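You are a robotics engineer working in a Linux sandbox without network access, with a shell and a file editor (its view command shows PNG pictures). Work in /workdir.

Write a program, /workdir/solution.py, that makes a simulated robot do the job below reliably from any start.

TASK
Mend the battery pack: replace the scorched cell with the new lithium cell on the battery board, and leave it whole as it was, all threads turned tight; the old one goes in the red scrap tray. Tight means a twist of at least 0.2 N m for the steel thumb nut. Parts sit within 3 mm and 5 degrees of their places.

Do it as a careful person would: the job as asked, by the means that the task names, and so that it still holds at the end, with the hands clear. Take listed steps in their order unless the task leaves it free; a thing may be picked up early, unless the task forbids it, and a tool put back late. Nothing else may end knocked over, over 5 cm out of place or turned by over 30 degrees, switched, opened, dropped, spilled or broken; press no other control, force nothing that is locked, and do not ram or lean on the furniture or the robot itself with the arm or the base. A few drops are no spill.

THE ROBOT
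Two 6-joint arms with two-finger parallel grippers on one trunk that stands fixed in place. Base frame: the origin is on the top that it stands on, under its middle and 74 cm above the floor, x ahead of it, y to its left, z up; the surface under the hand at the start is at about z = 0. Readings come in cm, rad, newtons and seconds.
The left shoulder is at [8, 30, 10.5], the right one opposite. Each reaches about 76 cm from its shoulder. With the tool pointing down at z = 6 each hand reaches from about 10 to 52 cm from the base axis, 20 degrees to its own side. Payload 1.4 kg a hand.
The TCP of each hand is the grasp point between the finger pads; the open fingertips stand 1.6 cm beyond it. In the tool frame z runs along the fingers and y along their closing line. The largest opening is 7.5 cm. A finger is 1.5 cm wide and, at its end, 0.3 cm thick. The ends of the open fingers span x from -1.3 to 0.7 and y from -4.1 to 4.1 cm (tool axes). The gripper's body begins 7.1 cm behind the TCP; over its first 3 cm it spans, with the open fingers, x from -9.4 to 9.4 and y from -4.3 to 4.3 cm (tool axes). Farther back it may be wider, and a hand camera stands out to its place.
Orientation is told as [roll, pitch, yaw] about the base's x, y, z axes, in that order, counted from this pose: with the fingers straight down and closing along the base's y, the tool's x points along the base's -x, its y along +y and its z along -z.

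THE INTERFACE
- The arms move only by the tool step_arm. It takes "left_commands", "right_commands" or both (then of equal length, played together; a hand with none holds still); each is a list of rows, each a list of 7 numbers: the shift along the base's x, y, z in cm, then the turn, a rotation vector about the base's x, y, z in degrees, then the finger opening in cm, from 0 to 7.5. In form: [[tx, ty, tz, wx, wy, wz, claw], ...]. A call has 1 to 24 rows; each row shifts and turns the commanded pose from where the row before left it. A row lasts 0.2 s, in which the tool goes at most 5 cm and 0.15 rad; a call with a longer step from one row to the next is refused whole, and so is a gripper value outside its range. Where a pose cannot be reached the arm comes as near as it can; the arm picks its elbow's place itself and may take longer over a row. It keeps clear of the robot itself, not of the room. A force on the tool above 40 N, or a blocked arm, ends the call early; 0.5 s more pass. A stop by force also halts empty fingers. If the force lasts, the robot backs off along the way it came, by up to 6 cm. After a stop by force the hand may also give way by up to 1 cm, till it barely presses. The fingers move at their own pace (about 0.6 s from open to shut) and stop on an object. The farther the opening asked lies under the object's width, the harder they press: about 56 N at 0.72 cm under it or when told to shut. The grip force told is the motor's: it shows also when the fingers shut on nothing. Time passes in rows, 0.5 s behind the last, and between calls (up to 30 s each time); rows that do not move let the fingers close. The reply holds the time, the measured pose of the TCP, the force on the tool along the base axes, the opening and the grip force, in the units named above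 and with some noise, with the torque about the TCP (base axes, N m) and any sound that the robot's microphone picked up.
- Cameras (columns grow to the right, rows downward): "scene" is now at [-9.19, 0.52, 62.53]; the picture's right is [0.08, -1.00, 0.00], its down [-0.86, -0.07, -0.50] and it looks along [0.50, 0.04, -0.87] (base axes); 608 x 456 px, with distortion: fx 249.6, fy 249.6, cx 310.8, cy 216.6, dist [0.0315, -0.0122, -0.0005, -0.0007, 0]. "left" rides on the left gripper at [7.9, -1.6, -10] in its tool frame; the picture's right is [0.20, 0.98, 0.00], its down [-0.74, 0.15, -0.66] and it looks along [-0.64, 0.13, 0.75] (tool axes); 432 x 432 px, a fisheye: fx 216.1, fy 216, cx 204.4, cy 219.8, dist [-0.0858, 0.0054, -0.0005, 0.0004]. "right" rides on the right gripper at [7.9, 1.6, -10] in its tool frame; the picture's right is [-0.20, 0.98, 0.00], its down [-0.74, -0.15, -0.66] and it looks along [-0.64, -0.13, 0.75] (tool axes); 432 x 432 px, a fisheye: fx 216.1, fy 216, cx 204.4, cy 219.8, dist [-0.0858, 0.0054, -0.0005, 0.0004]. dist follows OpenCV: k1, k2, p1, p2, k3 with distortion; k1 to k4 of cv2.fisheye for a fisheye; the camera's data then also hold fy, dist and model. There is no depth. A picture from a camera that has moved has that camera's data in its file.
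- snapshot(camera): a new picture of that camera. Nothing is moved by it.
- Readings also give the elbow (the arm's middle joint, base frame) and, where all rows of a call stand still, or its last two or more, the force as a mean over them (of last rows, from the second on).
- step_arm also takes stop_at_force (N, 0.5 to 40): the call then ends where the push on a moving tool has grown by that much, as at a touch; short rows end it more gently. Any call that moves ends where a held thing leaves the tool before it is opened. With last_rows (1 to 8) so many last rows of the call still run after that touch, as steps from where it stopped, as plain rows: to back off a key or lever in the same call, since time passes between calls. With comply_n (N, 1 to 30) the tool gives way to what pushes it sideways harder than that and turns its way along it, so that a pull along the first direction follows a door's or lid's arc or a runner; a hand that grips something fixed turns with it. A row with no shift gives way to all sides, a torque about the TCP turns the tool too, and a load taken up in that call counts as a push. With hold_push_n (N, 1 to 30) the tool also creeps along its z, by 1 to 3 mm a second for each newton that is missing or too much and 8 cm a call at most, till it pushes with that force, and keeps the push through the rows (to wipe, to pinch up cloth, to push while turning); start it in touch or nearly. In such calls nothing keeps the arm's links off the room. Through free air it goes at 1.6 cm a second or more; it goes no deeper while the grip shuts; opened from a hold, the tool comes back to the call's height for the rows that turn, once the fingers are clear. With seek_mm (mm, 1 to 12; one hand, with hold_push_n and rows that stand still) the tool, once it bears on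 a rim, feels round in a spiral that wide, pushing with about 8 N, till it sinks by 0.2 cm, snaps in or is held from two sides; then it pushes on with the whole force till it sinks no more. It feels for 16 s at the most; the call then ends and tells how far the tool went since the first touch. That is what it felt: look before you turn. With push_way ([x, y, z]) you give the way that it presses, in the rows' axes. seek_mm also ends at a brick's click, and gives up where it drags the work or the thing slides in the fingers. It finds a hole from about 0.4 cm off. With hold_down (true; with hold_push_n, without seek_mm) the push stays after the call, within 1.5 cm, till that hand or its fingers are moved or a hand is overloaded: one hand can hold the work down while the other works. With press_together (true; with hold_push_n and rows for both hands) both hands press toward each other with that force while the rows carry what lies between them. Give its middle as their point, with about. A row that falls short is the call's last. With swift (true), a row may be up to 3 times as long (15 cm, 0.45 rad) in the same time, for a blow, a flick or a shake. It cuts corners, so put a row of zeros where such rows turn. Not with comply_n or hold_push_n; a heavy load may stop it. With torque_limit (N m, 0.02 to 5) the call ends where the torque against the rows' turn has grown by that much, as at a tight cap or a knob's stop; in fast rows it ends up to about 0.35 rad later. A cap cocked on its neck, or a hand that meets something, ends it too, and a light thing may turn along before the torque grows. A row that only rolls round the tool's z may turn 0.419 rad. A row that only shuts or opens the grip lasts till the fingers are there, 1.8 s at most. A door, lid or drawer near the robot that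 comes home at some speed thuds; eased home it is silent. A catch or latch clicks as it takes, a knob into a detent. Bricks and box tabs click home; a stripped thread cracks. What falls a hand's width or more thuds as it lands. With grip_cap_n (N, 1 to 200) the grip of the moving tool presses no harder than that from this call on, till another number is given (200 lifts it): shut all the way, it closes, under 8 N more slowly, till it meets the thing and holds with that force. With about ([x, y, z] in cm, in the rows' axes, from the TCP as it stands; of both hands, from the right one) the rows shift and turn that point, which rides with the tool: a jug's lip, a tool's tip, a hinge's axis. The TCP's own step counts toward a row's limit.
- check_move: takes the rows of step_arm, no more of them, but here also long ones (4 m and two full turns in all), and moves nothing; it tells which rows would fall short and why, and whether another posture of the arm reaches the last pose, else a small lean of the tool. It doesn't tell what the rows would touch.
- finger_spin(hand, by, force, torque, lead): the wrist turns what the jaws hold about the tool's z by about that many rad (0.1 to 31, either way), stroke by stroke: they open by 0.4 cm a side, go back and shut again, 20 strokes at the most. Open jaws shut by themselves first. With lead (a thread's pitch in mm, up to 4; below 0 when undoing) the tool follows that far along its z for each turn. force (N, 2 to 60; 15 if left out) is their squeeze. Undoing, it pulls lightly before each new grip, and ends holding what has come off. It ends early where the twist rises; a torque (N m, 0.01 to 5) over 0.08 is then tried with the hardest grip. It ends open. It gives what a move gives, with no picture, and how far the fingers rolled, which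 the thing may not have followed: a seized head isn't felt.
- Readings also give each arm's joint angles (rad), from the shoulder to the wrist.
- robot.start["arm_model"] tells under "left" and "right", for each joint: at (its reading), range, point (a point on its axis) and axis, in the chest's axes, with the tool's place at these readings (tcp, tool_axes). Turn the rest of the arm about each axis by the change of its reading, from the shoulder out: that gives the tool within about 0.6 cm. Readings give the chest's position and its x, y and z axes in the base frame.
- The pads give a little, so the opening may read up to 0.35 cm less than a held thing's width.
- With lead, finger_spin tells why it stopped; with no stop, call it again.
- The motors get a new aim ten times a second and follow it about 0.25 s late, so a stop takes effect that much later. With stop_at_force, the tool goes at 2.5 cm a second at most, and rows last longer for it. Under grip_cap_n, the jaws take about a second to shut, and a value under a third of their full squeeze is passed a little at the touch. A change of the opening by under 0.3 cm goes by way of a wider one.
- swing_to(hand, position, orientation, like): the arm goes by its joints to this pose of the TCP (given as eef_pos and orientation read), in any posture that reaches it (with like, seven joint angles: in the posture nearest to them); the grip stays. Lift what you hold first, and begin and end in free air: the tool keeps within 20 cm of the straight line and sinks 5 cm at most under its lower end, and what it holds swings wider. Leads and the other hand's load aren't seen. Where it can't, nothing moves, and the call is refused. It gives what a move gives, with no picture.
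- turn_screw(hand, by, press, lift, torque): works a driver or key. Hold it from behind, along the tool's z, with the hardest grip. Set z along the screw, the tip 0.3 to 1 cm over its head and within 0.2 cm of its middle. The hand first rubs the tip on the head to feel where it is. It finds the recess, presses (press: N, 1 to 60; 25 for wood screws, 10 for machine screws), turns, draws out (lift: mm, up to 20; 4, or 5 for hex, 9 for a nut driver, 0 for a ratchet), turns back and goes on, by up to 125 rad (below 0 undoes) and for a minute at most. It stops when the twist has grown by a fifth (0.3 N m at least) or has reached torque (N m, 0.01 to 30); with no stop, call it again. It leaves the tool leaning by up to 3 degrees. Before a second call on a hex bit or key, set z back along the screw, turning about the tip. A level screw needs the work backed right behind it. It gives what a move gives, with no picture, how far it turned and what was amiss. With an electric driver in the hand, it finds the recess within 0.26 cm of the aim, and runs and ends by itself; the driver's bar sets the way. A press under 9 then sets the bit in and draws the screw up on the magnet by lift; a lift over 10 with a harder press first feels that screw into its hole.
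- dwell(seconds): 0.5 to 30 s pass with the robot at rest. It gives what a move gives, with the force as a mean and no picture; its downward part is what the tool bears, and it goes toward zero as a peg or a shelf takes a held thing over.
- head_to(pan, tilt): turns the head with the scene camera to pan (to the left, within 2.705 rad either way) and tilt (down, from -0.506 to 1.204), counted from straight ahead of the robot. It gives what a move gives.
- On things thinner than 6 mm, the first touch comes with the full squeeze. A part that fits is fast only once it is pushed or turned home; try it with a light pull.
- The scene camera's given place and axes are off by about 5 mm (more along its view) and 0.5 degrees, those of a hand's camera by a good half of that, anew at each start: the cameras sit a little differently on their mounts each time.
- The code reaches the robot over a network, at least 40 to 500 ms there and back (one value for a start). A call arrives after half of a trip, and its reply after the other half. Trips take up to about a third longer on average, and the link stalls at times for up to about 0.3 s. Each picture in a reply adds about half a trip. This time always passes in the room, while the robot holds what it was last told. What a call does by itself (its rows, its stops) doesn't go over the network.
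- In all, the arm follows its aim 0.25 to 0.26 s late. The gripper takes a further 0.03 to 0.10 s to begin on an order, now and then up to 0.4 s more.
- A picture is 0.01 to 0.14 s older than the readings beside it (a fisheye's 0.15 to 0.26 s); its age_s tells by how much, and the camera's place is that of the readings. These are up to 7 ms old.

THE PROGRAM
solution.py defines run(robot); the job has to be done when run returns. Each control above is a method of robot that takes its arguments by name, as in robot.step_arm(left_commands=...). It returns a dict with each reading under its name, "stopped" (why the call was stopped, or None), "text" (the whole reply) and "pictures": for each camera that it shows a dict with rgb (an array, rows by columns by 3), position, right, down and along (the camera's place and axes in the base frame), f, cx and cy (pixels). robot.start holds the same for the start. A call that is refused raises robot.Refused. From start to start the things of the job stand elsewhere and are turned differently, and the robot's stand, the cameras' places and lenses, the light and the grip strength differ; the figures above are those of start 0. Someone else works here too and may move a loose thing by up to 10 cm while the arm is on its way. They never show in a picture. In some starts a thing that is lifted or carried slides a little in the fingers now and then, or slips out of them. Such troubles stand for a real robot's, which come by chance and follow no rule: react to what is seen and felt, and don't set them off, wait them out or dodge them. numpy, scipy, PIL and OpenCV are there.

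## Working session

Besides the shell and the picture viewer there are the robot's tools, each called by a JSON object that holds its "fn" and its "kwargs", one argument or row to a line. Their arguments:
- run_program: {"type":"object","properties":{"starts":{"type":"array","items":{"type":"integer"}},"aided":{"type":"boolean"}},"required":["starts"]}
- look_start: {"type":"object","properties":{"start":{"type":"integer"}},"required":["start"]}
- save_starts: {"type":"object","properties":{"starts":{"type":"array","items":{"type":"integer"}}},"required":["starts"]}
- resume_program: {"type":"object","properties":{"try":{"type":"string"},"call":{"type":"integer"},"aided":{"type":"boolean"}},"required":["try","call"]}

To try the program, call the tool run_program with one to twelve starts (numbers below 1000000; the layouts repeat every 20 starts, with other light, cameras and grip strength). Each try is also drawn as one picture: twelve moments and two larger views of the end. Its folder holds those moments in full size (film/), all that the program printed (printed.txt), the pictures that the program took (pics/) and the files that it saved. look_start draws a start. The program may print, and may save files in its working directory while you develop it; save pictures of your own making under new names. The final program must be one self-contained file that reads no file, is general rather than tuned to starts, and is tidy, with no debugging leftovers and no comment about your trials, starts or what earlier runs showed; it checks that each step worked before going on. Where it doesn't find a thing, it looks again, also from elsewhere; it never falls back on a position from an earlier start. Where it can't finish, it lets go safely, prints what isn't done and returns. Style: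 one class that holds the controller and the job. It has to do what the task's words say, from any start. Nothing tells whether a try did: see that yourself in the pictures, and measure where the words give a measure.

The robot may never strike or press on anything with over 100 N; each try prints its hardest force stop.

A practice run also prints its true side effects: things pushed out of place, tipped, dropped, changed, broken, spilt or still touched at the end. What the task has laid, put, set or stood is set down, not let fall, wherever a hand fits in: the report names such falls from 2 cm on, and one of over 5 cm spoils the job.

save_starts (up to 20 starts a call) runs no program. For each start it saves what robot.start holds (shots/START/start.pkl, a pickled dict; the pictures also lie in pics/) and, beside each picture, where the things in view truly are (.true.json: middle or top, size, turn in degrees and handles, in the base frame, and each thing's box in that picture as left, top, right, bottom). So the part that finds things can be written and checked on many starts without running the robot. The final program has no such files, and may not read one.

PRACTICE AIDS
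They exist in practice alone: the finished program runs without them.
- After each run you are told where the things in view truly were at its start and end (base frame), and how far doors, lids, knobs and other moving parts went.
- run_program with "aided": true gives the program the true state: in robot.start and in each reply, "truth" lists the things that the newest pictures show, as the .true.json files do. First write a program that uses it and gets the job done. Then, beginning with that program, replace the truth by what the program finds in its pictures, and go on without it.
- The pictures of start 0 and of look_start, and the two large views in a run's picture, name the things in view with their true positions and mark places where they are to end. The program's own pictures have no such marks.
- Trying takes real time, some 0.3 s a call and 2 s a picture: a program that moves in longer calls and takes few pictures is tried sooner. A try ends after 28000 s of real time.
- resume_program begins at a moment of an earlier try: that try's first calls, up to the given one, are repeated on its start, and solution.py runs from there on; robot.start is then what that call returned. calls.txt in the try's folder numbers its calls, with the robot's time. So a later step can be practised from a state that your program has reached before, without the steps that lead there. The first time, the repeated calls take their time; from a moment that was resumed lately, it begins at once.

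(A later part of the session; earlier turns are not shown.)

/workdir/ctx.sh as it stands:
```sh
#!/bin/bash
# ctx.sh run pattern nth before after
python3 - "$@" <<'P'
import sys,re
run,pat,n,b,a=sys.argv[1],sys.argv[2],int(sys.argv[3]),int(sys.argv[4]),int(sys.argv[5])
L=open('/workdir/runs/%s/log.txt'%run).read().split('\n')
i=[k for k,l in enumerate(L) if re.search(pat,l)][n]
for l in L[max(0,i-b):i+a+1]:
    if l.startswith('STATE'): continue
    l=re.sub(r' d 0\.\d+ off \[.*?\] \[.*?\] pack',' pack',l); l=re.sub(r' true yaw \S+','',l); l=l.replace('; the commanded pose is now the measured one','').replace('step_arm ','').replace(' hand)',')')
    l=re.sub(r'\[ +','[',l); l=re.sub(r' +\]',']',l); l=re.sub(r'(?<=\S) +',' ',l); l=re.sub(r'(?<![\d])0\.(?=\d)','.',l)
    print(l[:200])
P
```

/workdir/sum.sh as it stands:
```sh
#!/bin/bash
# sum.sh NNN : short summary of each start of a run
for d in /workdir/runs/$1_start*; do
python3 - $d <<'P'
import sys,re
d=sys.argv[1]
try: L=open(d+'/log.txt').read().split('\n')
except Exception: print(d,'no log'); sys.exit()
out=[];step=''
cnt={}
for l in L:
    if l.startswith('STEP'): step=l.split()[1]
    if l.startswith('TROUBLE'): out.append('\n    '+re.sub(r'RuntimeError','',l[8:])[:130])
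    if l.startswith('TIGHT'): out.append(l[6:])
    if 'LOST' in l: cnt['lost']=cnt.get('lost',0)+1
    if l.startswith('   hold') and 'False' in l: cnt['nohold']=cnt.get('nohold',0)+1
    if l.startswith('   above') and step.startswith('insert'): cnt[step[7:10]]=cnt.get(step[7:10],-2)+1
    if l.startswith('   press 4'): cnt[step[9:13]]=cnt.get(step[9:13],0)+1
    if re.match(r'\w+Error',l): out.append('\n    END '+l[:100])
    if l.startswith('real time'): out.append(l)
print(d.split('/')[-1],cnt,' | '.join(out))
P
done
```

{"fn": "run_program", "kwargs": {
  "starts": [32,33,34,35,36,37,38,39,20,21,26,23],
  "aided": true
}}

```text
start 32: the program ran to its end; ended at 1004 s after 654 calls; force stops 0; side effects: none; picture: runs/026_start32/film.png
truly, at the start (base frame, cm): lithium cell middle [32.0, -4.4, 5.5], turned -90.0 degrees; lithium cell middle [32.0, -6.8, 5.5], turned -90.0 degrees; lithium cell middle [40.1, -9.4, 4.3], turned 145.0 degrees; lithium cell middle [32.0, -11.6, 5.5], turned -90.0 degrees; contact bar middle [32.0, -8.0, 9.2], turned -90.0 degrees; steel thumb nut middle [32.0, -1.2, 10.4], turned -90.0 degrees; steel thumb nut middle [32.0, -14.8, 10.4], turned -90.0 degrees; scorched cell middle [32.0, -9.2, 5.5], turned -90.0 degrees; scrap top [33.0, 16.0, 1.4], turned -90.0 degrees; red scrap tray middle [33.0, 16.0, 2.4], turned -90.0 degrees; battery board middle [35.0, -8.0, 1.3], turned -90.0 degrees; cell holder middle [32.0, -8.0, 5.8], turned -90.0 degrees; battery leaflet middle [65.4, -5.0, 13.3], turned -92.0 degrees; blue t-shirt middle [36.7, 65.7, 3.2], its own corners (two of the hem, then the upper outer ends) [[34.5, 63.1, 0.1], [35.4, 69.4, 0.1], [34.4, 74.7, 0.1], [40.6, 62.2, 0.1]],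 the middle of its top edge [37.8, 67.7, 5.8], 18% lying open
truly, at the end (base frame, cm): lithium cell middle [32.1, -4.4, 5.5], turned -89.0 degrees; lithium cell middle [32.1, -6.8, 5.5], turned -89.0 degrees; lithium cell middle [32.1, -9.2, 5.5], turned 161.0 degrees; lithium cell middle [32.1, -11.6, 5.5], turned -89.0 degrees; contact bar middle [32.1, -8.0, 9.2], turned -89.0 degrees; steel thumb nut middle [27.5, -21.7, 1.7], turned 169.0 degrees; steel thumb nut middle [36.7, -39.4, 1.7], turned -118.0 degrees; scorched cell middle [32.6, 16.1, 4.7], turned -30.0 degrees; scrap top [33.0, 16.0, 1.4], turned -90.0 degrees; red scrap tray middle [33.0, 16.0, 2.4], turned -90.0 degrees; cell holder middle [32.1, -8.0, 5.8], turned -89.0 degrees; battery board middle [35.0, -8.0, 1.3], turned -90.0 degrees; blue t-shirt middle [36.7, 65.7, 3.2], its own corners (two of the hem, then the upper outer ends) [[34.5, 63.1, 0.1], [35.4, 69.4, 0.1], [34.4, 74.7, 0.1], [40.6, 62.2, 0.1]], the middle of its top edge [37.8, 67.7, 5.8], 18% lying open; battery leaflet middle [65.4, -5.0, 13.3], turned -92.0 degrees
EXC RuntimeError('the right nut is not to be seen')

start 33: the program ran to its end; ended at 1156 s after 687 calls; force stops 0; side effects: none; picture: runs/026_start33/film.png
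truly, at the start (base frame, cm): lithium cell middle [27.0, -4.4, 5.5], turned -90.0 degrees; lithium cell middle [27.0, -6.8, 5.5], turned -90.0 degrees; lithium cell middle [18.1, -8.7, 4.3], turned 128.0 degrees; lithium cell middle [27.0, -11.6, 5.5], turned -90.0 degrees; contact bar middle [27.0, -8.0, 9.2], turned -90.0 degrees; steel thumb nut middle [27.0, -1.2, 10.4], turned -90.0 degrees; steel thumb nut middle [27.0, -14.8, 10.4], turned -90.0 degrees; scorched cell middle [27.0, -9.2, 5.5], turned -90.0 degrees; scrap top [28.0, 16.0, 1.4], turned -90.0 degrees; red scrap tray middle [28.0, 16.0, 2.4], turned -90.0 degrees; battery board middle [30.0, -8.0, 1.3], turned -90.0 degrees; cell holder middle [27.0, -8.0, 5.8], turned -90.0 degrees; battery leaflet middle [60.8, -5.5, 13.3], turned -88.0 degrees; blue t-shirt middle [31.7, 65.7, 3.2], its own corners (two of the hem, then the upper outer ends) [[29.5, 63.1, 0.1], [30.4, 69.4, 0.1], [29.4, 74.7, 0.1], [35.6, 62.2, 0.1]], the middle of its top edge [32.8, 67.7, 5.8], 18% lying open
truly, at the end (base frame, cm): lithium cell middle [25.1, -4.3, 5.5], turned -88.0 degrees; lithium cell middle [25.2, -6.6, 5.5], turned -88.0 degrees; lithium cell middle [25.2, -9.1, 5.5], turned 158.0 degrees; lithium cell middle [25.3, -11.5, 5.5], turned -89.0 degrees; contact bar middle [25.3, -7.8, 9.2], turned -88.0 degrees; steel thumb nut middle [25.0, -1.1, 10.4], turned 29.0 degrees; steel thumb nut middle [25.4, -14.7, 10.4], turned 5.0 degrees; scorched cell middle [27.8, 16.1, 4.7], turned -30.0 degrees; scrap top [28.0, 16.0, 1.4], turned -90.0 degrees; red scrap tray middle [28.0, 16.0, 2.4], turned -90.0 degrees; battery board middle [30.0, -8.0, 1.3], turned -90.0 degrees; cell holder middle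 [25.2, -7.9, 5.8], turned -88.0 degrees; battery leaflet middle [60.8, -5.5, 13.3], turned -88.0 degrees; blue t-shirt middle [31.7, 65.7, 3.2], its own corners (two of the hem, then the upper outer ends) [[29.5, 63.1, 0.1], [30.4, 69.4, 0.1], [29.4, 74.7, 0.1], [35.6, 62.2, 0.1]], the middle of its top edge [32.8, 67.7, 5.8], 18% lying open

start 34: the program ran to its end; ended at 1216 s after 659 calls; force stops 0; side effects: none; picture: runs/026_start34/film.png
truly, at the start (base frame, cm): lithium cell middle [32.0, -4.4, 5.5], turned -90.0 degrees; lithium cell middle [32.0, -6.8, 5.5], turned -90.0 degrees; lithium cell middle [39.7, -13.9, 4.3], turned -164.0 degrees; lithium cell middle [32.0, -11.6, 5.5], turned -90.0 degrees; contact bar middle [32.0, -8.0, 9.2], turned -90.0 degrees; steel thumb nut middle [32.0, -1.2, 10.4], turned -90.0 degrees; steel thumb nut middle [32.0, -14.8, 10.4], turned -90.0 degrees; scorched cell middle [32.0, -9.2, 5.5], turned -90.0 degrees; scrap top [33.0, 16.0, 1.4], turned -90.0 degrees; red scrap tray middle [33.0, 16.0, 2.4], turned -90.0 degrees; battery board middle [35.0, -8.0, 1.3], turned -90.0 degrees; cell holder middle [32.0, -8.0, 5.8], turned -90.0 degrees; battery leaflet middle [66.4, -6.6, 13.3], turned -89.0 degrees; blue t-shirt middle [36.7, 65.7, 3.2], its own corners (two of the hem, then the upper outer ends) [[34.5, 63.1, 0.1], [35.4, 69.4, 0.1], [34.4, 74.7, 0.1], [40.6, 62.2, 0.1]], the middle of its top edge [37.8, 67.7, 5.8], 18% lying open
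truly, at the end (base frame, cm): lithium cell middle [30.4, -4.4, 5.5], turned -91.0 degrees; lithium cell middle [30.3, -6.8, 5.5], turned -92.0 degrees; lithium cell middle [30.3, -9.2, 5.5], turned -121.0 degrees; lithium cell middle [30.2, -11.6, 5.5], turned -92.0 degrees; contact bar middle [30.3, -8.0, 9.2], turned -91.0 degrees; steel thumb nut middle [30.4, -1.2, 10.4], turned 8.0 degrees; steel thumb nut middle [30.2, -14.8, 10.4], turned -48.0 degrees; scorched cell middle [32.9, 15.7, 4.7], turned -30.0 degrees; scrap top [33.0, 16.0, 1.4], turned -90.0 degrees; red scrap tray middle [33.0, 16.0, 2.4], turned -90.0 degrees; battery board middle [35.0, -8.0, 1.3], turned -90.0 degrees; cell holder middle [30.3, -8.0, 5.8], turned -91.0 degrees; battery leaflet middle [66.4, -6.6, 13.3], turned -89.0 degrees; blue t-shirt middle [36.7, 65.7, 3.2], its own corners (two of the hem, then the upper outer ends) [[34.5, 63.1, 0.1], [35.4, 69.4, 0.1], [34.4, 74.7, 0.1], [40.6, 62.2, 0.1]], the middle of its top edge [37.8, 67.7, 5.8], 18% lying open

start 35: the program ran to its end; ended at 1311 s after 759 calls; force stops 0; side effects: none; picture: runs/026_start35/film.png
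truly, at the start (base frame, cm): lithium cell middle [32.0, 5.6, 5.5], turned -90.0 degrees; lithium cell middle [32.0, 3.2, 5.5], turned -90.0 degrees; lithium cell middle [22.3, -21.7, 4.3], turned -46.0 degrees; lithium cell middle [32.0, -1.6, 5.5], turned -90.0 degrees; contact bar middle [32.0, 2.0, 9.2], turned -90.0 degrees; steel thumb nut middle [32.0, 8.8, 10.4], turned -90.0 degrees; steel thumb nut middle [32.0, -4.8, 10.4], turned -90.0 degrees; scorched cell middle [32.0, 0.8, 5.5], turned -90.0 degrees; scrap top [33.0, 26.0, 1.4], turned -90.0 degrees; red scrap tray middle [33.0, 26.0, 2.4], turned -90.0 degrees; cell holder middle [32.0, 2.0, 5.8], turned -90.0 degrees; battery board middle [35.0, 2.0, 1.3], turned -90.0 degrees; battery leaflet middle [65.2, 1.8, 13.3], turned -88.0 degrees
truly, at the end (base frame, cm): lithium cell middle [29.9, 5.4, 5.5], turned -84.0 degrees; lithium cell middle [30.2, 3.0, 5.5], turned -84.0 degrees; lithium cell middle [30.4, 0.6, 5.5], turned 38.0 degrees; lithium cell middle [30.6, -1.8, 5.5], turned -85.0 degrees; contact bar middle [30.3, 1.9, 9.2], turned -84.0 degrees; steel thumb nut middle [29.6, 8.6, 10.4], turned -77.0 degrees; steel thumb nut middle [31.0, -5.0, 10.4], turned -5.0 degrees; scorched cell middle [32.7, 25.6, 4.7], turned -15.0 degrees; scrap top [33.0, 26.0, 1.4], turned -90.0 degrees; red scrap tray middle [33.0, 26.0, 2.4], turned -90.0 degrees; battery board middle [35.0, 2.0, 1.3], turned -90.0 degrees; cell holder middle [30.3, 1.8, 5.8], turned -84.0 degrees; battery leaflet middle [65.2, 1.8, 13.3], turned -88.0 degrees

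start 36: the program ran to its end; ended at 1293 s after 762 calls; force stops 0; side effects: none; picture: runs/026_start36/film.png
truly, at the start (base frame, cm): lithium cell middle [27.0, -9.4, 5.5], turned -90.0 degrees; lithium cell middle [27.0, -11.8, 5.5], turned -90.0 degrees; lithium cell middle [26.7, -27.9, 4.3], turned 100.0 degrees; lithium cell middle [27.0, -16.6, 5.5], turned -90.0 degrees; contact bar middle [27.0, -13.0, 9.2], turned -90.0 degrees; steel thumb nut middle [27.0, -6.2, 10.4], turned -90.0 degrees; steel thumb nut middle [27.0, -19.8, 10.4], turned -90.0 degrees; scorched cell middle [27.0, -14.2, 5.5], turned -90.0 degrees; scrap top [28.0, 11.0, 1.4], turned -90.0 degrees; battery board middle [30.0, -13.0, 1.3], turned -90.0 degrees; cell holder middle [27.0, -13.0, 5.8], turned -90.0 degrees; red scrap tray middle [28.0, 11.0, 2.4], turned -90.0 degrees; battery leaflet middle [60.5, -8.9, 13.3], turned -93.0 degrees; blue t-shirt middle [31.7, 60.7, 3.2], its own corners (two of the hem, then the upper outer ends) [[29.5, 58.1, 0.1], [30.4, 64.4, 0.1], [29.4, 69.7, 0.1], [35.6, 57.2, 0.1]], the middle of its top edge [32.8, 62.7, 5.8], 18% lying open
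truly, at the end (base frame, cm): lithium cell middle [26.4, -9.4, 5.5], turned -87.0 degrees; lithium cell middle [26.5, -11.8, 5.5], turned -87.0 degrees; lithium cell middle [26.6, -14.1, 5.5], turned -171.0 degrees; lithium cell middle [26.7, -16.6, 5.5], turned -87.0 degrees; contact bar middle [26.6, -12.9, 9.2], turned -87.0 degrees; steel thumb nut middle [37.9, -5.2, 1.7], turned -54.0 degrees; steel thumb nut middle [26.9, -19.8, 10.4], turned 30.0 degrees; scorched cell middle [28.0, 10.5, 4.7], turned -121.0 degrees; scrap top [28.0, 11.0, 1.4], turned -90.0 degrees; red scrap tray middle [28.0, 11.0, 2.4], turned -90.0 degrees; blue t-shirt middle [31.7, 60.7, 3.2], its own corners (two of the hem, then the upper outer ends) [[29.5, 58.1, 0.1], [30.4, 64.4, 0.1], [29.4, 69.7, 0.1], [35.6, 57.2, 0.1]], the middle of its top edge [32.8, 62.7, 5.8], 18% lying open; cell holder middle [26.5, -13.0, 5.8], turned -87.0 degrees; battery board middle [30.0, -13.0, 1.3], turned -90.0 degrees; battery leaflet middle [60.5, -8.9, 13.3], turned -93.0 degrees
EXC RuntimeError('the left nut is not to be seen')

start 37: the program ran to its end; ended at 818 s after 563 calls; force stops 0; side effects: none; picture: runs/026_start37/film.png
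truly, at the start (base frame, cm): lithium cell middle [32.0, -4.4, 5.5], turned -90.0 degrees; lithium cell middle [32.0, -6.8, 5.5], turned -90.0 degrees; lithium cell middle [21.3, -9.7, 4.3], turned -17.0 degrees; lithium cell middle [32.0, -11.6, 5.5], turned -90.0 degrees; contact bar middle [32.0, -8.0, 9.2], turned -90.0 degrees; steel thumb nut middle [32.0, -1.2, 10.4], turned -90.0 degrees; steel thumb nut middle [32.0, -14.8, 10.4], turned -90.0 degrees; scorched cell middle [32.0, -9.2, 5.5], turned -90.0 degrees; scrap top [33.0, 16.0, 1.4], turned -90.0 degrees; red scrap tray middle [33.0, 16.0, 2.4], turned -90.0 degrees; battery board middle [35.0, -8.0, 1.3], turned -90.0 degrees; cell holder middle [32.0, -8.0, 5.8], turned -90.0 degrees; battery leaflet middle [65.6, -6.3, 13.3], turned -92.0 degrees; blue t-shirt middle [36.7, 65.7, 3.2], its own corners (two of the hem, then the upper outer ends) [[34.5, 63.1, 0.1], [35.4, 69.4, 0.1], [34.4, 74.7, 0.1], [40.6, 62.2, 0.1]], the middle of its top edge [37.8, 67.7, 5.8], 18% lying open
truly, at the end (base frame, cm): lithium cell middle [32.3, -4.4, 5.5], turned -91.0 degrees; lithium cell middle [32.3, -6.8, 5.5], turned -91.0 degrees; lithium cell middle [32.3, -9.2, 5.5], turned 12.0 degrees; lithium cell middle [32.2, -11.6, 5.5], turned -91.0 degrees; contact bar middle [32.3, -8.0, 9.2], turned -90.0 degrees; steel thumb nut middle [42.4, -17.2, 1.7], turned -75.0 degrees; steel thumb nut middle [34.3, -29.6, 1.7], turned -29.0 degrees; scorched cell middle [32.9, 15.7, 4.7], turned -30.0 degrees; scrap top [33.0, 16.0, 1.4], turned -90.0 degrees; red scrap tray middle [33.0, 16.0, 2.4], turned -90.0 degrees; battery board middle [35.0, -8.0, 1.3], turned -90.0 degrees; cell holder middle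 [32.3, -8.0, 5.8], turned -91.0 degrees; blue t-shirt middle [36.7, 65.7, 3.2], its own corners (two of the hem, then the upper outer ends) [[34.5, 63.1, 0.1], [35.4, 69.4, 0.1], [34.4, 74.7, 0.1], [40.6, 62.2, 0.1]], the middle of its top edge [37.8, 67.7, 5.8], 18% lying open; battery leaflet middle [65.6, -6.3, 13.3], turned -92.0 degrees
EXC KeyError('too many troubles')

start 38: the program ran to its end; ended at 1249 s after 679 calls; force stops 0; side effects: none; picture: runs/026_start38/film.png
truly, at the start (base frame, cm): lithium cell middle [27.0, 5.6, 5.5], turned -90.0 degrees; lithium cell middle [27.0, 3.2, 5.5], turned -90.0 degrees; lithium cell middle [21.7, -23.0, 4.3], turned -104.0 degrees; lithium cell middle [27.0, -1.6, 5.5], turned -90.0 degrees; contact bar middle [27.0, 2.0, 9.2], turned -90.0 degrees; steel thumb nut middle [27.0, 8.8, 10.4], turned -90.0 degrees; steel thumb nut middle [27.0, -4.8, 10.4], turned -90.0 degrees; scorched cell middle [27.0, 0.8, 5.5], turned -90.0 degrees; scrap top [29.2, 18.4, 1.4], turned 2.0 degrees; red scrap tray middle [29.2, 18.4, 2.4], turned 2.0 degrees; battery board middle [30.0, 2.0, 1.3], turned -90.0 degrees; cell holder middle [27.0, 2.0, 5.8], turned -90.0 degrees; battery leaflet middle [61.1, 4.8, 13.3], turned -92.0 degrees
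truly, at the end (base frame, cm): lithium cell middle [25.6, 5.6, 5.5], turned -88.0 degrees; lithium cell middle [25.7, 3.2, 5.5], turned -88.0 degrees; lithium cell middle [25.8, 0.8, 5.5], turned -19.0 degrees; lithium cell middle [26.0, -1.6, 5.5], turned -87.0 degrees; contact bar middle [25.8, 2.0, 9.2], turned -87.0 degrees; steel thumb nut middle [25.4, 8.8, 10.4], turned 1.0 degrees; steel thumb nut middle [26.1, -4.8, 10.4], turned -38.0 degrees; scorched cell middle [28.5, 18.3, 4.7], turned -30.0 degrees; scrap top [29.2, 18.4, 1.4], turned 2.0 degrees; red scrap tray middle [29.2, 18.4, 2.4], turned 2.0 degrees; battery leaflet middle [61.1, 4.8, 13.3], turned -92.0 degrees; battery board middle [30.0, 2.0, 1.3], turned -90.0 degrees; cell holder middle [25.8, 2.0, 5.8], turned -87.0 degrees

start 39: the program ran to its end; ended at 1090 s after 643 calls; force stops 0; side effects: none; picture: runs/026_start39/film.png
truly, at the start (base frame, cm): lithium cell middle [27.0, -4.4, 5.5], turned -90.0 degrees; lithium cell middle [27.0, -6.8, 5.5], turned -90.0 degrees; lithium cell middle [35.3, -30.2, 4.3], turned -168.0 degrees; lithium cell middle [27.0, -11.6, 5.5], turned -90.0 degrees; contact bar middle [27.0, -8.0, 9.2], turned -90.0 degrees; steel thumb nut middle [27.0, -1.2, 10.4], turned -90.0 degrees; steel thumb nut middle [27.0, -14.8, 10.4], turned -90.0 degrees; scorched cell middle [27.0, -9.2, 5.5], turned -90.0 degrees; scrap top [28.0, 16.0, 1.4], turned -90.0 degrees; red scrap tray middle [28.0, 16.0, 2.4], turned -90.0 degrees; battery board middle [30.0, -8.0, 1.3], turned -90.0 degrees; cell holder middle [27.0, -8.0, 5.8], turned -90.0 degrees; battery leaflet middle [60.0, -5.9, 13.3], turned -87.0 degrees; blue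 t-shirt middle [31.7, 65.7, 3.2], its own corners (two of the hem, then the upper outer ends) [[29.5, 63.1, 0.1], [30.4, 69.4, 0.1], [29.4, 74.7, 0.1], [35.6, 62.2, 0.1]], the middle of its top edge [32.8, 67.7, 5.8], 18% lying open
truly, at the end (base frame, cm): lithium cell middle [26.6, -4.3, 5.5], turned -90.0 degrees; lithium cell middle [26.6, -6.7, 5.5], turned -90.0 degrees; lithium cell middle [26.6, -9.1, 5.5], turned -80.0 degrees; lithium cell middle [26.6, -11.5, 5.5], turned -90.0 degrees; contact bar middle [26.7, -7.9, 9.2], turned -90.0 degrees; steel thumb nut middle [26.6, -1.1, 10.4], turned 9.0 degrees; steel thumb nut middle [26.6, -14.7, 10.4], turned 2.0 degrees; scorched cell middle [27.9, 15.8, 4.7], turned -29.0 degrees; scrap top [28.0, 16.0, 1.4], turned -90.0 degrees; red scrap tray middle [28.0, 16.0, 2.4], turned -90.0 degrees; battery board middle [30.0, -8.0, 1.3], turned -90.0 degrees; cell holder middle [26.6, -7.9, 5.8], turned -90.0 degrees; battery leaflet middle [60.0, -5.9, 13.3], turned -87.0 degrees; blue t-shirt middle [31.7, 65.7, 3.2], its own corners (two of the hem, then the upper outer ends) [[29.5, 63.1, 0.1], [30.4, 69.4, 0.1], [29.4, 74.7, 0.1], [35.6, 62.2, 0.1]], the middle of its top edge [32.8, 67.7, 5.8], 18% lying open

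start 20: the program ran to its end; ended at 1308 s after 685 calls; force stops 0; side effects: none; picture: runs/026_start20/film.png
truly, at the start (base frame, cm): lithium cell middle [32.0, 5.6, 5.5], turned -90.0 degrees; lithium cell middle [32.0, 3.2, 5.5], turned -90.0 degrees; lithium cell middle [36.6, -10.3, 4.3], turned -96.0 degrees; lithium cell middle [32.0, -1.6, 5.5], turned -90.0 degrees; contact bar middle [32.0, 2.0, 9.2], turned -90.0 degrees; steel thumb nut middle [32.0, 8.8, 10.4], turned -90.0 degrees; steel thumb nut middle [32.0, -4.8, 10.4], turned -90.0 degrees; scorched cell middle [32.0, 0.8, 5.5], turned -90.0 degrees; scrap top [33.0, 26.0, 1.4], turned -90.0 degrees; red scrap tray middle [33.0, 26.0, 2.4], turned -90.0 degrees; cell holder middle [32.0, 2.0, 5.8], turned -90.0 degrees; battery board middle [35.0, 2.0, 1.3], turned -90.0 degrees; battery leaflet middle [65.9, -2.0, 13.3], turned -92.0 degrees
truly, at the end (base frame, cm): lithium cell middle [30.6, 5.4, 5.5], turned -92.0 degrees; lithium cell middle [30.5, 3.0, 5.5], turned -92.0 degrees; lithium cell middle [30.5, 0.6, 5.5], turned -42.0 degrees; lithium cell middle [30.4, -1.7, 5.5], turned -91.0 degrees; contact bar middle [30.5, 1.9, 9.2], turned -92.0 degrees; steel thumb nut middle [30.7, 8.6, 10.4], turned -38.0 degrees; steel thumb nut middle [30.3, -4.9, 10.4], turned 0.0 degrees; scorched cell middle [32.9, 25.7, 4.7], turned 0.0 degrees; scrap top [33.0, 26.0, 1.4], turned -90.0 degrees; red scrap tray middle [33.0, 26.0, 2.4], turned -90.0 degrees; battery board middle [35.0, 2.0, 1.3], turned -90.0 degrees; cell holder middle [30.5, 1.8, 5.8], turned -91.0 degrees; battery leaflet middle [65.9, -2.0, 13.3], turned -92.0 degrees

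start 21: the program ran to its end; ended at 895 s after 602 calls; force stops 0; side effects: none; picture: runs/026_start21/film.png
truly, at the start (base frame, cm): lithium cell middle [27.0, 0.6, 5.5], turned -90.0 degrees; lithium cell middle [27.0, -1.8, 5.5], turned -90.0 degrees; lithium cell middle [36.7, -17.0, 4.3], turned 28.0 degrees; lithium cell middle [27.0, -6.6, 5.5], turned -90.0 degrees; contact bar middle [27.0, -3.0, 9.2], turned -90.0 degrees; steel thumb nut middle [27.0, 3.8, 10.4], turned -90.0 degrees; steel thumb nut middle [27.0, -9.8, 10.4], turned -90.0 degrees; scorched cell middle [27.0, -4.2, 5.5], turned -90.0 degrees; scrap top [28.0, 21.0, 1.4], turned -90.0 degrees; red scrap tray middle [28.0, 21.0, 2.4], turned -90.0 degrees; battery board middle [30.0, -3.0, 1.3], turned -90.0 degrees; cell holder middle [27.0, -3.0, 5.8], turned -90.0 degrees; battery leaflet middle [60.0, -2.9, 13.3], turned -92.0 degrees; blue t-shirt middle [31.7, 70.7, 3.2], its own corners (two of the hem, then the upper outer ends) [[29.5, 68.1, 0.1], [30.4, 74.4, 0.1], [29.4, 79.7, 0.1], [35.6, 67.2, 0.1]], the middle of its top edge [32.8, 72.7, 5.8], 18% lying open
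truly, at the end (base frame, cm): lithium cell middle [24.5, 0.8, 5.5], turned -76.0 degrees; lithium cell middle [25.1, -1.5, 5.5], turned -76.0 degrees; lithium cell middle [36.7, -17.0, 4.3], turned 28.0 degrees; lithium cell middle [26.2, -6.2, 5.5], turned -76.0 degrees; contact bar middle [19.3, -19.7, 1.5], turned -90.0 degrees; steel thumb nut middle [32.6, 9.2, 1.7], turned -57.0 degrees; steel thumb nut middle [32.8, -34.4, 1.7], turned -129.0 degrees; scorched cell middle [27.0, 17.7, 2.3], turned -121.0 degrees; scrap top [28.0, 21.0, 1.4], turned -90.0 degrees; red scrap tray middle [28.0, 21.0, 2.4], turned -90.0 degrees; battery board middle [30.0, -3.0, 1.3], turned -90.0 degrees; cell holder middle [25.4, -2.7, 5.8], turned -76.0 degrees; battery leaflet middle [60.0, -2.9, 13.3], turned -92.0 degrees; blue t-shirt middle [31.7, 70.7, 3.2], its own corners (two of the hem, then the upper outer ends) [[29.5, 68.1, 0.1], [30.4, 74.4, 0.1], [29.4, 79.7, 0.1], [35.6, 67.2, 0.1]], the middle of its top edge [32.8, 72.7, 5.8], 18% lying open
EXC RuntimeError('the scorched cell is not to be seen')

start 26: the program ran to its end; ended at 1487 s after 877 calls; force stops 0; side effects: none; picture: runs/026_start26/film.png
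truly, at the start (base frame, cm): lithium cell middle [32.0, 5.6, 5.5], turned -90.0 degrees; lithium cell middle [32.0, 3.2, 5.5], turned -90.0 degrees; lithium cell middle [27.7, -15.4, 4.3], turned -80.0 degrees; lithium cell middle [32.0, -1.6, 5.5], turned -90.0 degrees; contact bar middle [32.0, 2.0, 9.2], turned -90.0 degrees; steel thumb nut middle [32.0, 8.8, 10.4], turned -90.0 degrees; steel thumb nut middle [32.0, -4.8, 10.4], turned -90.0 degrees; scorched cell middle [32.0, 0.8, 5.5], turned -90.0 degrees; scrap top [33.0, 26.0, 1.4], turned -90.0 degrees; red scrap tray middle [33.0, 26.0, 2.4], turned -90.0 degrees; cell holder middle [32.0, 2.0, 5.8], turned -90.0 degrees; battery board middle [35.0, 2.0, 1.3], turned -90.0 degrees; battery leaflet middle [65.8, 3.3, 13.3], turned -92.0 degrees
truly, at the end (base frame, cm): lithium cell middle [31.2, 7.1, 5.5], turned -92.0 degrees; lithium cell middle [31.1, 4.8, 5.5], turned -94.0 degrees; lithium cell middle [31.0, 2.4, 5.5], turned -27.0 degrees; lithium cell middle [31.0, 0.0, 5.5], turned -95.0 degrees; contact bar middle [31.1, 3.6, 9.2], turned -92.0 degrees; steel thumb nut middle [31.2, 10.4, 10.4], turned -39.0 degrees; steel thumb nut middle [30.9, -3.2, 10.4], turned -48.0 degrees; scorched cell middle [32.7, 26.0, 4.7], turned -15.0 degrees; scrap top [33.0, 26.0, 1.4], turned -90.0 degrees; red scrap tray middle [33.0, 26.0, 2.4], turned -90.0 degrees; cell holder middle [31.0, 3.6, 5.8], turned -92.0 degrees; battery board middle [35.0, 2.0, 1.3], turned -90.0 degrees; battery leaflet middle [65.8, 3.3, 13.3], turned -92.0 degrees

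start 23: the program ran to its end; ended at 920 s after 642 calls; force stops 0; side effects: none; picture: runs/026_start23/film.png
truly, at the start (base frame, cm): lithium cell middle [27.0, -9.4, 5.5], turned -90.0 degrees; lithium cell middle [27.0, -11.8, 5.5], turned -90.0 degrees; lithium cell middle [19.6, -19.2, 4.3], turned 44.0 degrees; lithium cell middle [27.0, -16.6, 5.5], turned -90.0 degrees; contact bar middle [27.0, -13.0, 9.2], turned -90.0 degrees; steel thumb nut middle [27.0, -6.2, 10.4], turned -90.0 degrees; steel thumb nut middle [27.0, -19.8, 10.4], turned -90.0 degrees; scorched cell middle [27.0, -14.2, 5.5], turned -90.0 degrees; scrap top [28.0, 11.0, 1.4], turned -90.0 degrees; battery board middle [30.0, -13.0, 1.3], turned -90.0 degrees; cell holder middle [27.0, -13.0, 5.8], turned -90.0 degrees; red scrap tray middle [28.0, 11.0, 2.4], turned -90.0 degrees; battery leaflet middle [60.0, -14.9, 13.3], turned -89.0 degrees; blue t-shirt middle [31.7, 60.7, 3.2], its own corners (two of the hem, then the upper outer ends) [[29.5, 58.1, 0.1], [30.4, 64.4, 0.1], [29.4, 69.7, 0.1], [35.6, 57.2, 0.1]], the middle of its top edge [32.8, 62.7, 5.8], 18% lying open
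truly, at the end (base frame, cm): lithium cell middle [26.9, -9.2, 5.5], turned -89.0 degrees; lithium cell middle [26.9, -11.6, 5.5], turned -89.0 degrees; lithium cell middle [26.9, -14.0, 5.5], turned 118.0 degrees; lithium cell middle [26.9, -16.4, 5.5], turned -89.0 degrees; contact bar middle [27.0, -44.5, 1.5], turned -180.0 degrees; steel thumb nut middle [37.4, -13.1, 1.7], turned -42.0 degrees; steel thumb nut middle [37.4, -20.4, 1.7], turned -55.0 degrees; scorched cell middle [27.7, 10.3, 4.7], turned -120.0 degrees; scrap top [28.0, 11.0, 1.4], turned -90.0 degrees; red scrap tray middle [28.0, 11.0, 2.4], turned -90.0 degrees; battery board middle [30.0, -13.0, 1.3], turned -90.0 degrees; cell holder middle [26.9, -12.8, 5.8], turned -89.0 degrees; blue t-shirt middle [31.7, 60.7, 3.2], its own corners (two of the hem, then the upper outer ends) [[29.5, 58.1, 0.1], [30.4, 64.4, 0.1], [29.4, 69.7, 0.1], [35.6, 57.2, 0.1]], the middle of its top edge [32.8, 62.7, 5.8], 18% lying open; battery leaflet middle [60.0, -14.9, 13.3], turned -89.0 degrees
EXC RuntimeError('the contact bar is out of reach')
```

```bash
cd /workdir; ./sum.sh 026 | cut -c1-200
```

```text
026_start20 {'new': 1, 'con': 1, 'righ': 1, 'left': 1} False turns 0.25 0.13 | True turns -0.02 -0.05 | True turns -0.19 -0.20 | real time 3627 sim 1307.5
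026_start21 {'lost': 4} 
    scrap ('the scorched cell is not to be seen') # 345 t 577.7 | 
    scrap ('the scorched cell is not to be seen') # 396 t 641.9 | 
    scrap ('the scorched cell is not to be seen') # 447 t 704.7 | 
    scrap ('the scorched cell is not to be seen') # 506 t 775.5 | 
    scrap ('the scorched cell is not to be seen') # 557 t 839.1 | 
    scrap ('the scorched cell is not to be seen') # 602 t 894.6 | 
    END RuntimeError: the scorched cell is not to be seen | real time 2140 sim 894.6
026_start23 {'lost': 1, 'new': 1} 
    insert_contactbar ('the contact bar is not where it was') # 314 t 538.8 | 
    insert_contactbar ('the contact bar is not where it was') # 334 t 564.6 | 
    insert_contactbar ('the contact bar is out of reach') # 417 t 663.1 | 
    insert_contactbar ('the contact bar is out of reach') # 490 t 745.7 | 
    insert_contactbar ('the contact bar is out of reach') # 565 t 831.8 | 
    insert_contactbar ('the contact bar is out of reach') # 642 t 920.1 | 
    END RuntimeError: the contact bar is out of reach | real time 2464 sim 920.1
026_start26 {'new': 1, 'con': 1, 'righ': 1, 'left': 13} True turns -0.29 -0.31 | 
    screw_on_leftnut ('the thread does not take the left nut') # 708 t 1193.7 | True turns 0.00 -0.03 | real time 4186 sim 1486.5
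026_start32 {'new': 1, 'con': 1} 
    screw_on_rightnut ('the right nut is not where it was') # 378 t 663.8 | 
    screw_on_rightnut ('the right nut is not to be seen') # 434 t 731.5 | 
    screw_on_rightnut ('the right nut is not to be seen') # 490 t 800.0 | 
    screw_on_rightnut ('the right nut is not to be seen') # 546 t 869.0 | 
    screw_on_rightnut ('the right nut is not to be seen') # 602 t 938.3 | 
    screw_on_rightnut ('the right nut is not to be seen') # 654 t 1004.0 | 
    END RuntimeError: the right nut is not to be seen | real time 2555 sim 1004.0
026_start33 {'new': 1, 'con': 1, 'righ': 1, 'left': 1} True turns -0.06 -0.09 | True turns 0.12 0.01 | real time 3054 sim 1155.9
026_start34 {'new': 1, 'con': 1, 'righ': 1, 'left': 1} True turns -0.23 -0.23 | True turns -0.30 -0.31 | real time 3445 sim 1215.5
026_start35 {'new': 2, 'nohold': 1, 'con': 1, 'righ': 1, 'left': 1} False turns 0.15 0.03 | True turns -0.10 -0.10 | False turns 0.36 0.24 | True turns -0.35 -0.37 | real time 3628 sim 1310.7
026_start36 {'new': 7, 'con': 1, 'righ': 1} True turns -0.11 -0.11 | 
    screw_on_leftnut ('the left nut is not where it was') # 522 t 962.8 | 
    screw_on_leftnut ('the left nut is not to be seen') # 570 t 1030.7 | 
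    screw_on_leftnut ('the left nut is not to be seen') # 618 t 1096.7 | 
    screw_on_leftnut ('the left nut is not to be seen') # 666 t 1162.0 | 
    screw_on_leftnut ('the left nut is not to be seen') # 714 t 1227.4 | 
    screw_on_leftnut ('the left nut is not to be seen') # 762 t 1292.8 | 
    END RuntimeError: the left nut is not to be seen | real time 3078 sim 1292.8
026_start37 {'new': 1, 'con': 1} 
    take_off_contactbar ('the contact bar slipped out of the fingers') # 267 t 484.0 | 
    screw_on_rightnut ('the right nut slipped out of the fingers') # 384 t 630.0 | 
    screw_on_rightnut ('the right nut is not where it was') # 435 t 684.5 | 
    screw_on_rightnut ('the right nut is not where it was') # 484 t 735.3 | 
    screw_on_rightnut ('the right nut is not where it was') # 533 t 787.9 | 
    screw_on_rightnut ('the right nut is not where it was') # 548 t 802.8 | 
    screw_on_rightnut ('the right nut is not where it was') # 563 t 817.7 | 
    END RuntimeError: the right nut is not where it was | 
    END KeyError: 'too many troubles' | real time 2011 sim 817.7
026_start38 {'nohold': 1, 'new': 1, 'lost': 2, 'con': 1, 'righ': 1, 'left': 1} True turns -0.25 -0.26 | True turns -0.05 -0.07 | real time 3265 sim 1248.6
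026_start39 {'nohold': 1, 'new': 1, 'con': 1, 'righ': 1, 'left': 1} True turns -0.03 -0.06 | True turns -0.05 -0.08 | real time 2981 sim 1089.6
```

```bash
cd /workdir; ./ctx.sh 026_start32 TROUBLE 0 6 16 | cut -c1-150; echo; ./ctx.sh 026_start36 TROUBLE 0 6 8 | cut -c1-150; echo; ./ctx.sh 026_start37 TROUBLE 1 8 0 | cut -c1-190;  ./ctx.sh 026_start37 TROUBLE 2 9 0 | cut -c1-150
```

```text
   press 6 -.07 F [-.9 -.6 7.7] # 371
   above -.01 xy [-.03 .08] F [-.9 -.6 7.7] # 371
STEP screw_on_rightnut # 373 t 657.9
 look 102 r 139 .9 0/0 nopack pack [.17 -0.] .8 TCP [4.47 -31.11 14.42] tilt [-9.8 2.] yaw -14.3 w 5.04 # 378 t 663.8
   find 103 right nut False []
TROUBLE screw_on_rightnut RuntimeError('the right nut is not where it was') # 378 t 663.8
STEP screw_on_rightnut # 381 t 667.7
   find 106 right nut True [(53, .95), (36, .64), (25, .45), (29, .52)] [4.57 -31.39 1.7] tilt [-0. -0.] yaw .0 ERR [-.13 .01 0.] tilt 0
 look 107 r 132 .9 0/0 nopack pack [.2 .05] .6 TCP [4.78 -31.67 14.13] tilt [-10.7 3.3] yaw -15.1 w 7.53 # 386 t 672.9
   find 108 right nut False []
 look 109 r 558 .91 349/392 pack [.17 .08] .7 TCP [-4.06 -4.44 14.09] tilt [-11. -2.5] yaw 14.8 w 7.53 # 390 t 677.8
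   find 110 right nut True [(41, .73), (15, .38), (24, .43), (21, .38)] [4.62 -31.3 1.7] tilt [-0. -0.] yaw -.0 ERR [-.08 .1 0.] tilt 0
 look 111 r 132 .89 0/0 nopack pack [.17 .08] .7 TCP [4.69 -31.19 14.38] tilt [-11. 3.3] yaw -15.1 w 7.53 # 394 t 683.0
   find 112 right nut False []
 look 113 r 411 .91 292/323 pack [.08 .07] .6 TCP [3.71 -4.08 14.38] tilt [-6.2 -9.9] yaw 59.9 w 7.53 # 398 t 688.1
   find 114 right nut False [(25, .5), (19, .47), (18, .32), (18, .32)]
 look 115 r 535 .9 406/464 pack [.15 .02] .6 TCP [-4.03 5.04 14.44] tilt [-8.4 -8.2] yaw 45.0 w 7.53 # 402 t 692.2
   find 116 right nut False [(17, .4), (21, .38), (15, .27), (19, .34)]
 look 117 l 272 .98 116/122 pack [.05 .1] .8 TCP [-5.74 20.12 14.24] tilt [-8.4 8.4] yaw -44.6 w 7.5 # 407 t 700.3
   find 118 right nut False [(11, .26), (23, .5), (15, .27), (21, .38)]
 look 119 r 520 .8 327/448 pack [.13 .06] .6 TCP [-6.07 -20.06 14.36] tilt [-11.7 -.4] yaw -.3 w 7.53 # 412 t 707.8

STEP screw_on_leftnut # 515 t 956.2
 look 147 r 372 .75 285/404 pack [-.37 .06] 2.8 TCP [10.34 -.83 14.35] tilt [-2.3 -8.7] yaw 75.3 w 5.05 # 520 t 960.3
   find 148 left nut True [(42, .75)] [10.28 .01 1.7] tilt [-0. -0.] yaw .0 ERR [.08 .01 -0.] tilt 0
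 look 149 r 247 .71 228/328 pack [-.25 .05] 1.8 TCP [10.04 -.47 5.] tilt [-1.8 -7.7] yaw 74.3 w 5.05 # 522 t 962.8
   find 150 left nut False []
TROUBLE screw_on_leftnut RuntimeError('the left nut is not where it was') # 522 t 962.8
STEP screw_on_leftnut # 525 t 969.6
   find 153 left nut True [(46, .82), (30, .54), (26, .55), (13, .23)] [10.91 7.86 1.7] tilt [-0. 0.] yaw .0 ERR [.01 .06 -0.] tilt 0
 look 154 r 544 .82 369/488 pack [-.42 .11] 2.7 TCP [-3.95 -4.06 14.2] tilt [-10.7 3.] yaw -14.8 w 7.5 # 530 t 976.0
   find 155 left nut True [(48, .87), (16, .29), (18, .34), (26, .46)] [10.87 7.91 1.7] tilt [-0. 0.] yaw -.0 ERR [-.03 .11 -0.] tilt 0
 look 156 r 397 .84 291/355 pack [-.49 .07] 2.6 TCP [3.96 -3.94 14.29] tilt [-5.5 -9.6] yaw 60.4 w 7.5 # 534 t 981.8
   find 157 left nut True [(46, .82), (17, .35), (26, .46), (19, .34)] [10.86 7.78 1.7] tilt [0. 0.] yaw .0 ERR [-.04 -.02 -0.] tilt 0
 look 158 r 360 .83 277/346 pack [-.39 -.05] 3.0 TCP [4.11 4.84 14.27] tilt [-10. -6.1] yaw 30.0 w 7.5 # 538 t 986.6

   find 102 right nut True [(49, .88)] [5.9 -31.27 1.7] tilt [0. 0.] yaw .0 ERR [0. .03 0.] tilt 0
 look 103 r 109 .9 0/0 nopack pack [.38 .09] -.6 TCP [5.09 -31.23 5.18] tilt [-8.9 2.] yaw -15.3 w 5.02 # 375 t 615.3
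   find 104 right nut True [(42, .75)] [5.9 -31.3 1.7] tilt [0. 0.] yaw -.0 ERR [-0. -0. 0.] tilt 0
   trim [-.06 .04 -.19] -> [-.06 .04 -.19 0.] in 0
 look 105 r 96 .91 0/0 nopack pack [.38 .09] -.6 TCP [5.53 -31.26 3.01] tilt [-9.2 2.1] yaw -15.1 w 2.64 # 378 t 618.7
 look 106 r 129 .91 0/0 nopack pack [.38 .09] -.6 TCP [5.44 -31.18 14.48] tilt [-8.7 1.9] yaw -15.1 w 2.57 # 381 t 623.5
   hold 107 right nut True [(26, .68), (27, .73)] d [0. 0. 0.] [0. 0. 0.] [5.82 -31.24 13.17] tilt [.6 -.3] yaw .0 ERR [.02 .06 .07] tilt 1
   #383 {} | stopped in row 17 (right): the held thing left the tool | heard: thud | w .0 g 12.8 F [-.7, .3, .4] M [.05, .04, .01] t 628.8
TROUBLE screw_on_rightnut RuntimeError('the right nut slipped out of the fingers') # 384 t 630.0
   find 124 right nut False [(34, .61), (23, .53), (17, .46), (27, .48)]
 look 125 r 519 .79 334/450 pack [.33 .09] -.5 TCP [-5.99 -19.99 14.17] tilt [-12.1 -.3] yaw -.0 w 7.48 # 424 t 676.3
   find 126 right nut True [(29, .64), (34, .61), (34, .61), (27, .49)] [1.93 -21.52 1.7] tilt [0. -0.] yaw .0 ERR [-.37 .08 -0.] tilt 180
 look 127 r 320 .83 177/221 pack [.25 .12] -.5 TCP [2.19 -21.37 14.08] tilt [-11.6 -.1] yaw .2 w 7.48 # 428 t 679.6
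   find 128 right nut True [(27, .66)] [2.1 -21.53 1.7] tilt [-0. 0.] yaw 5.6 ERR [-.2 .07 -0.] tilt 180
 look 129 r 363 .83 203/252 pack [.26 .13] -.5 TCP [1.65 -21.45 14.18] tilt [-8.6 -.1] yaw .1 w 5.03 # 433 t 682.5
   find 130 right nut True [(33, .65)] [2.14 -21.49 1.7] tilt [-0. -0.] yaw -.0 ERR [-.16 .11 -0.] tilt 180
 look 131 r 181 .88 80/96 pack [.28 .15] -.6 TCP [1.43 -21.47 5.27] tilt [-8.6 -.1] yaw .1 w 5.03 # 435 t 684.5
   find 132 right nut False [(20, .43)]
TROUBLE screw_on_rightnut RuntimeError('the right nut is not where it was') # 435 t 684.5
```

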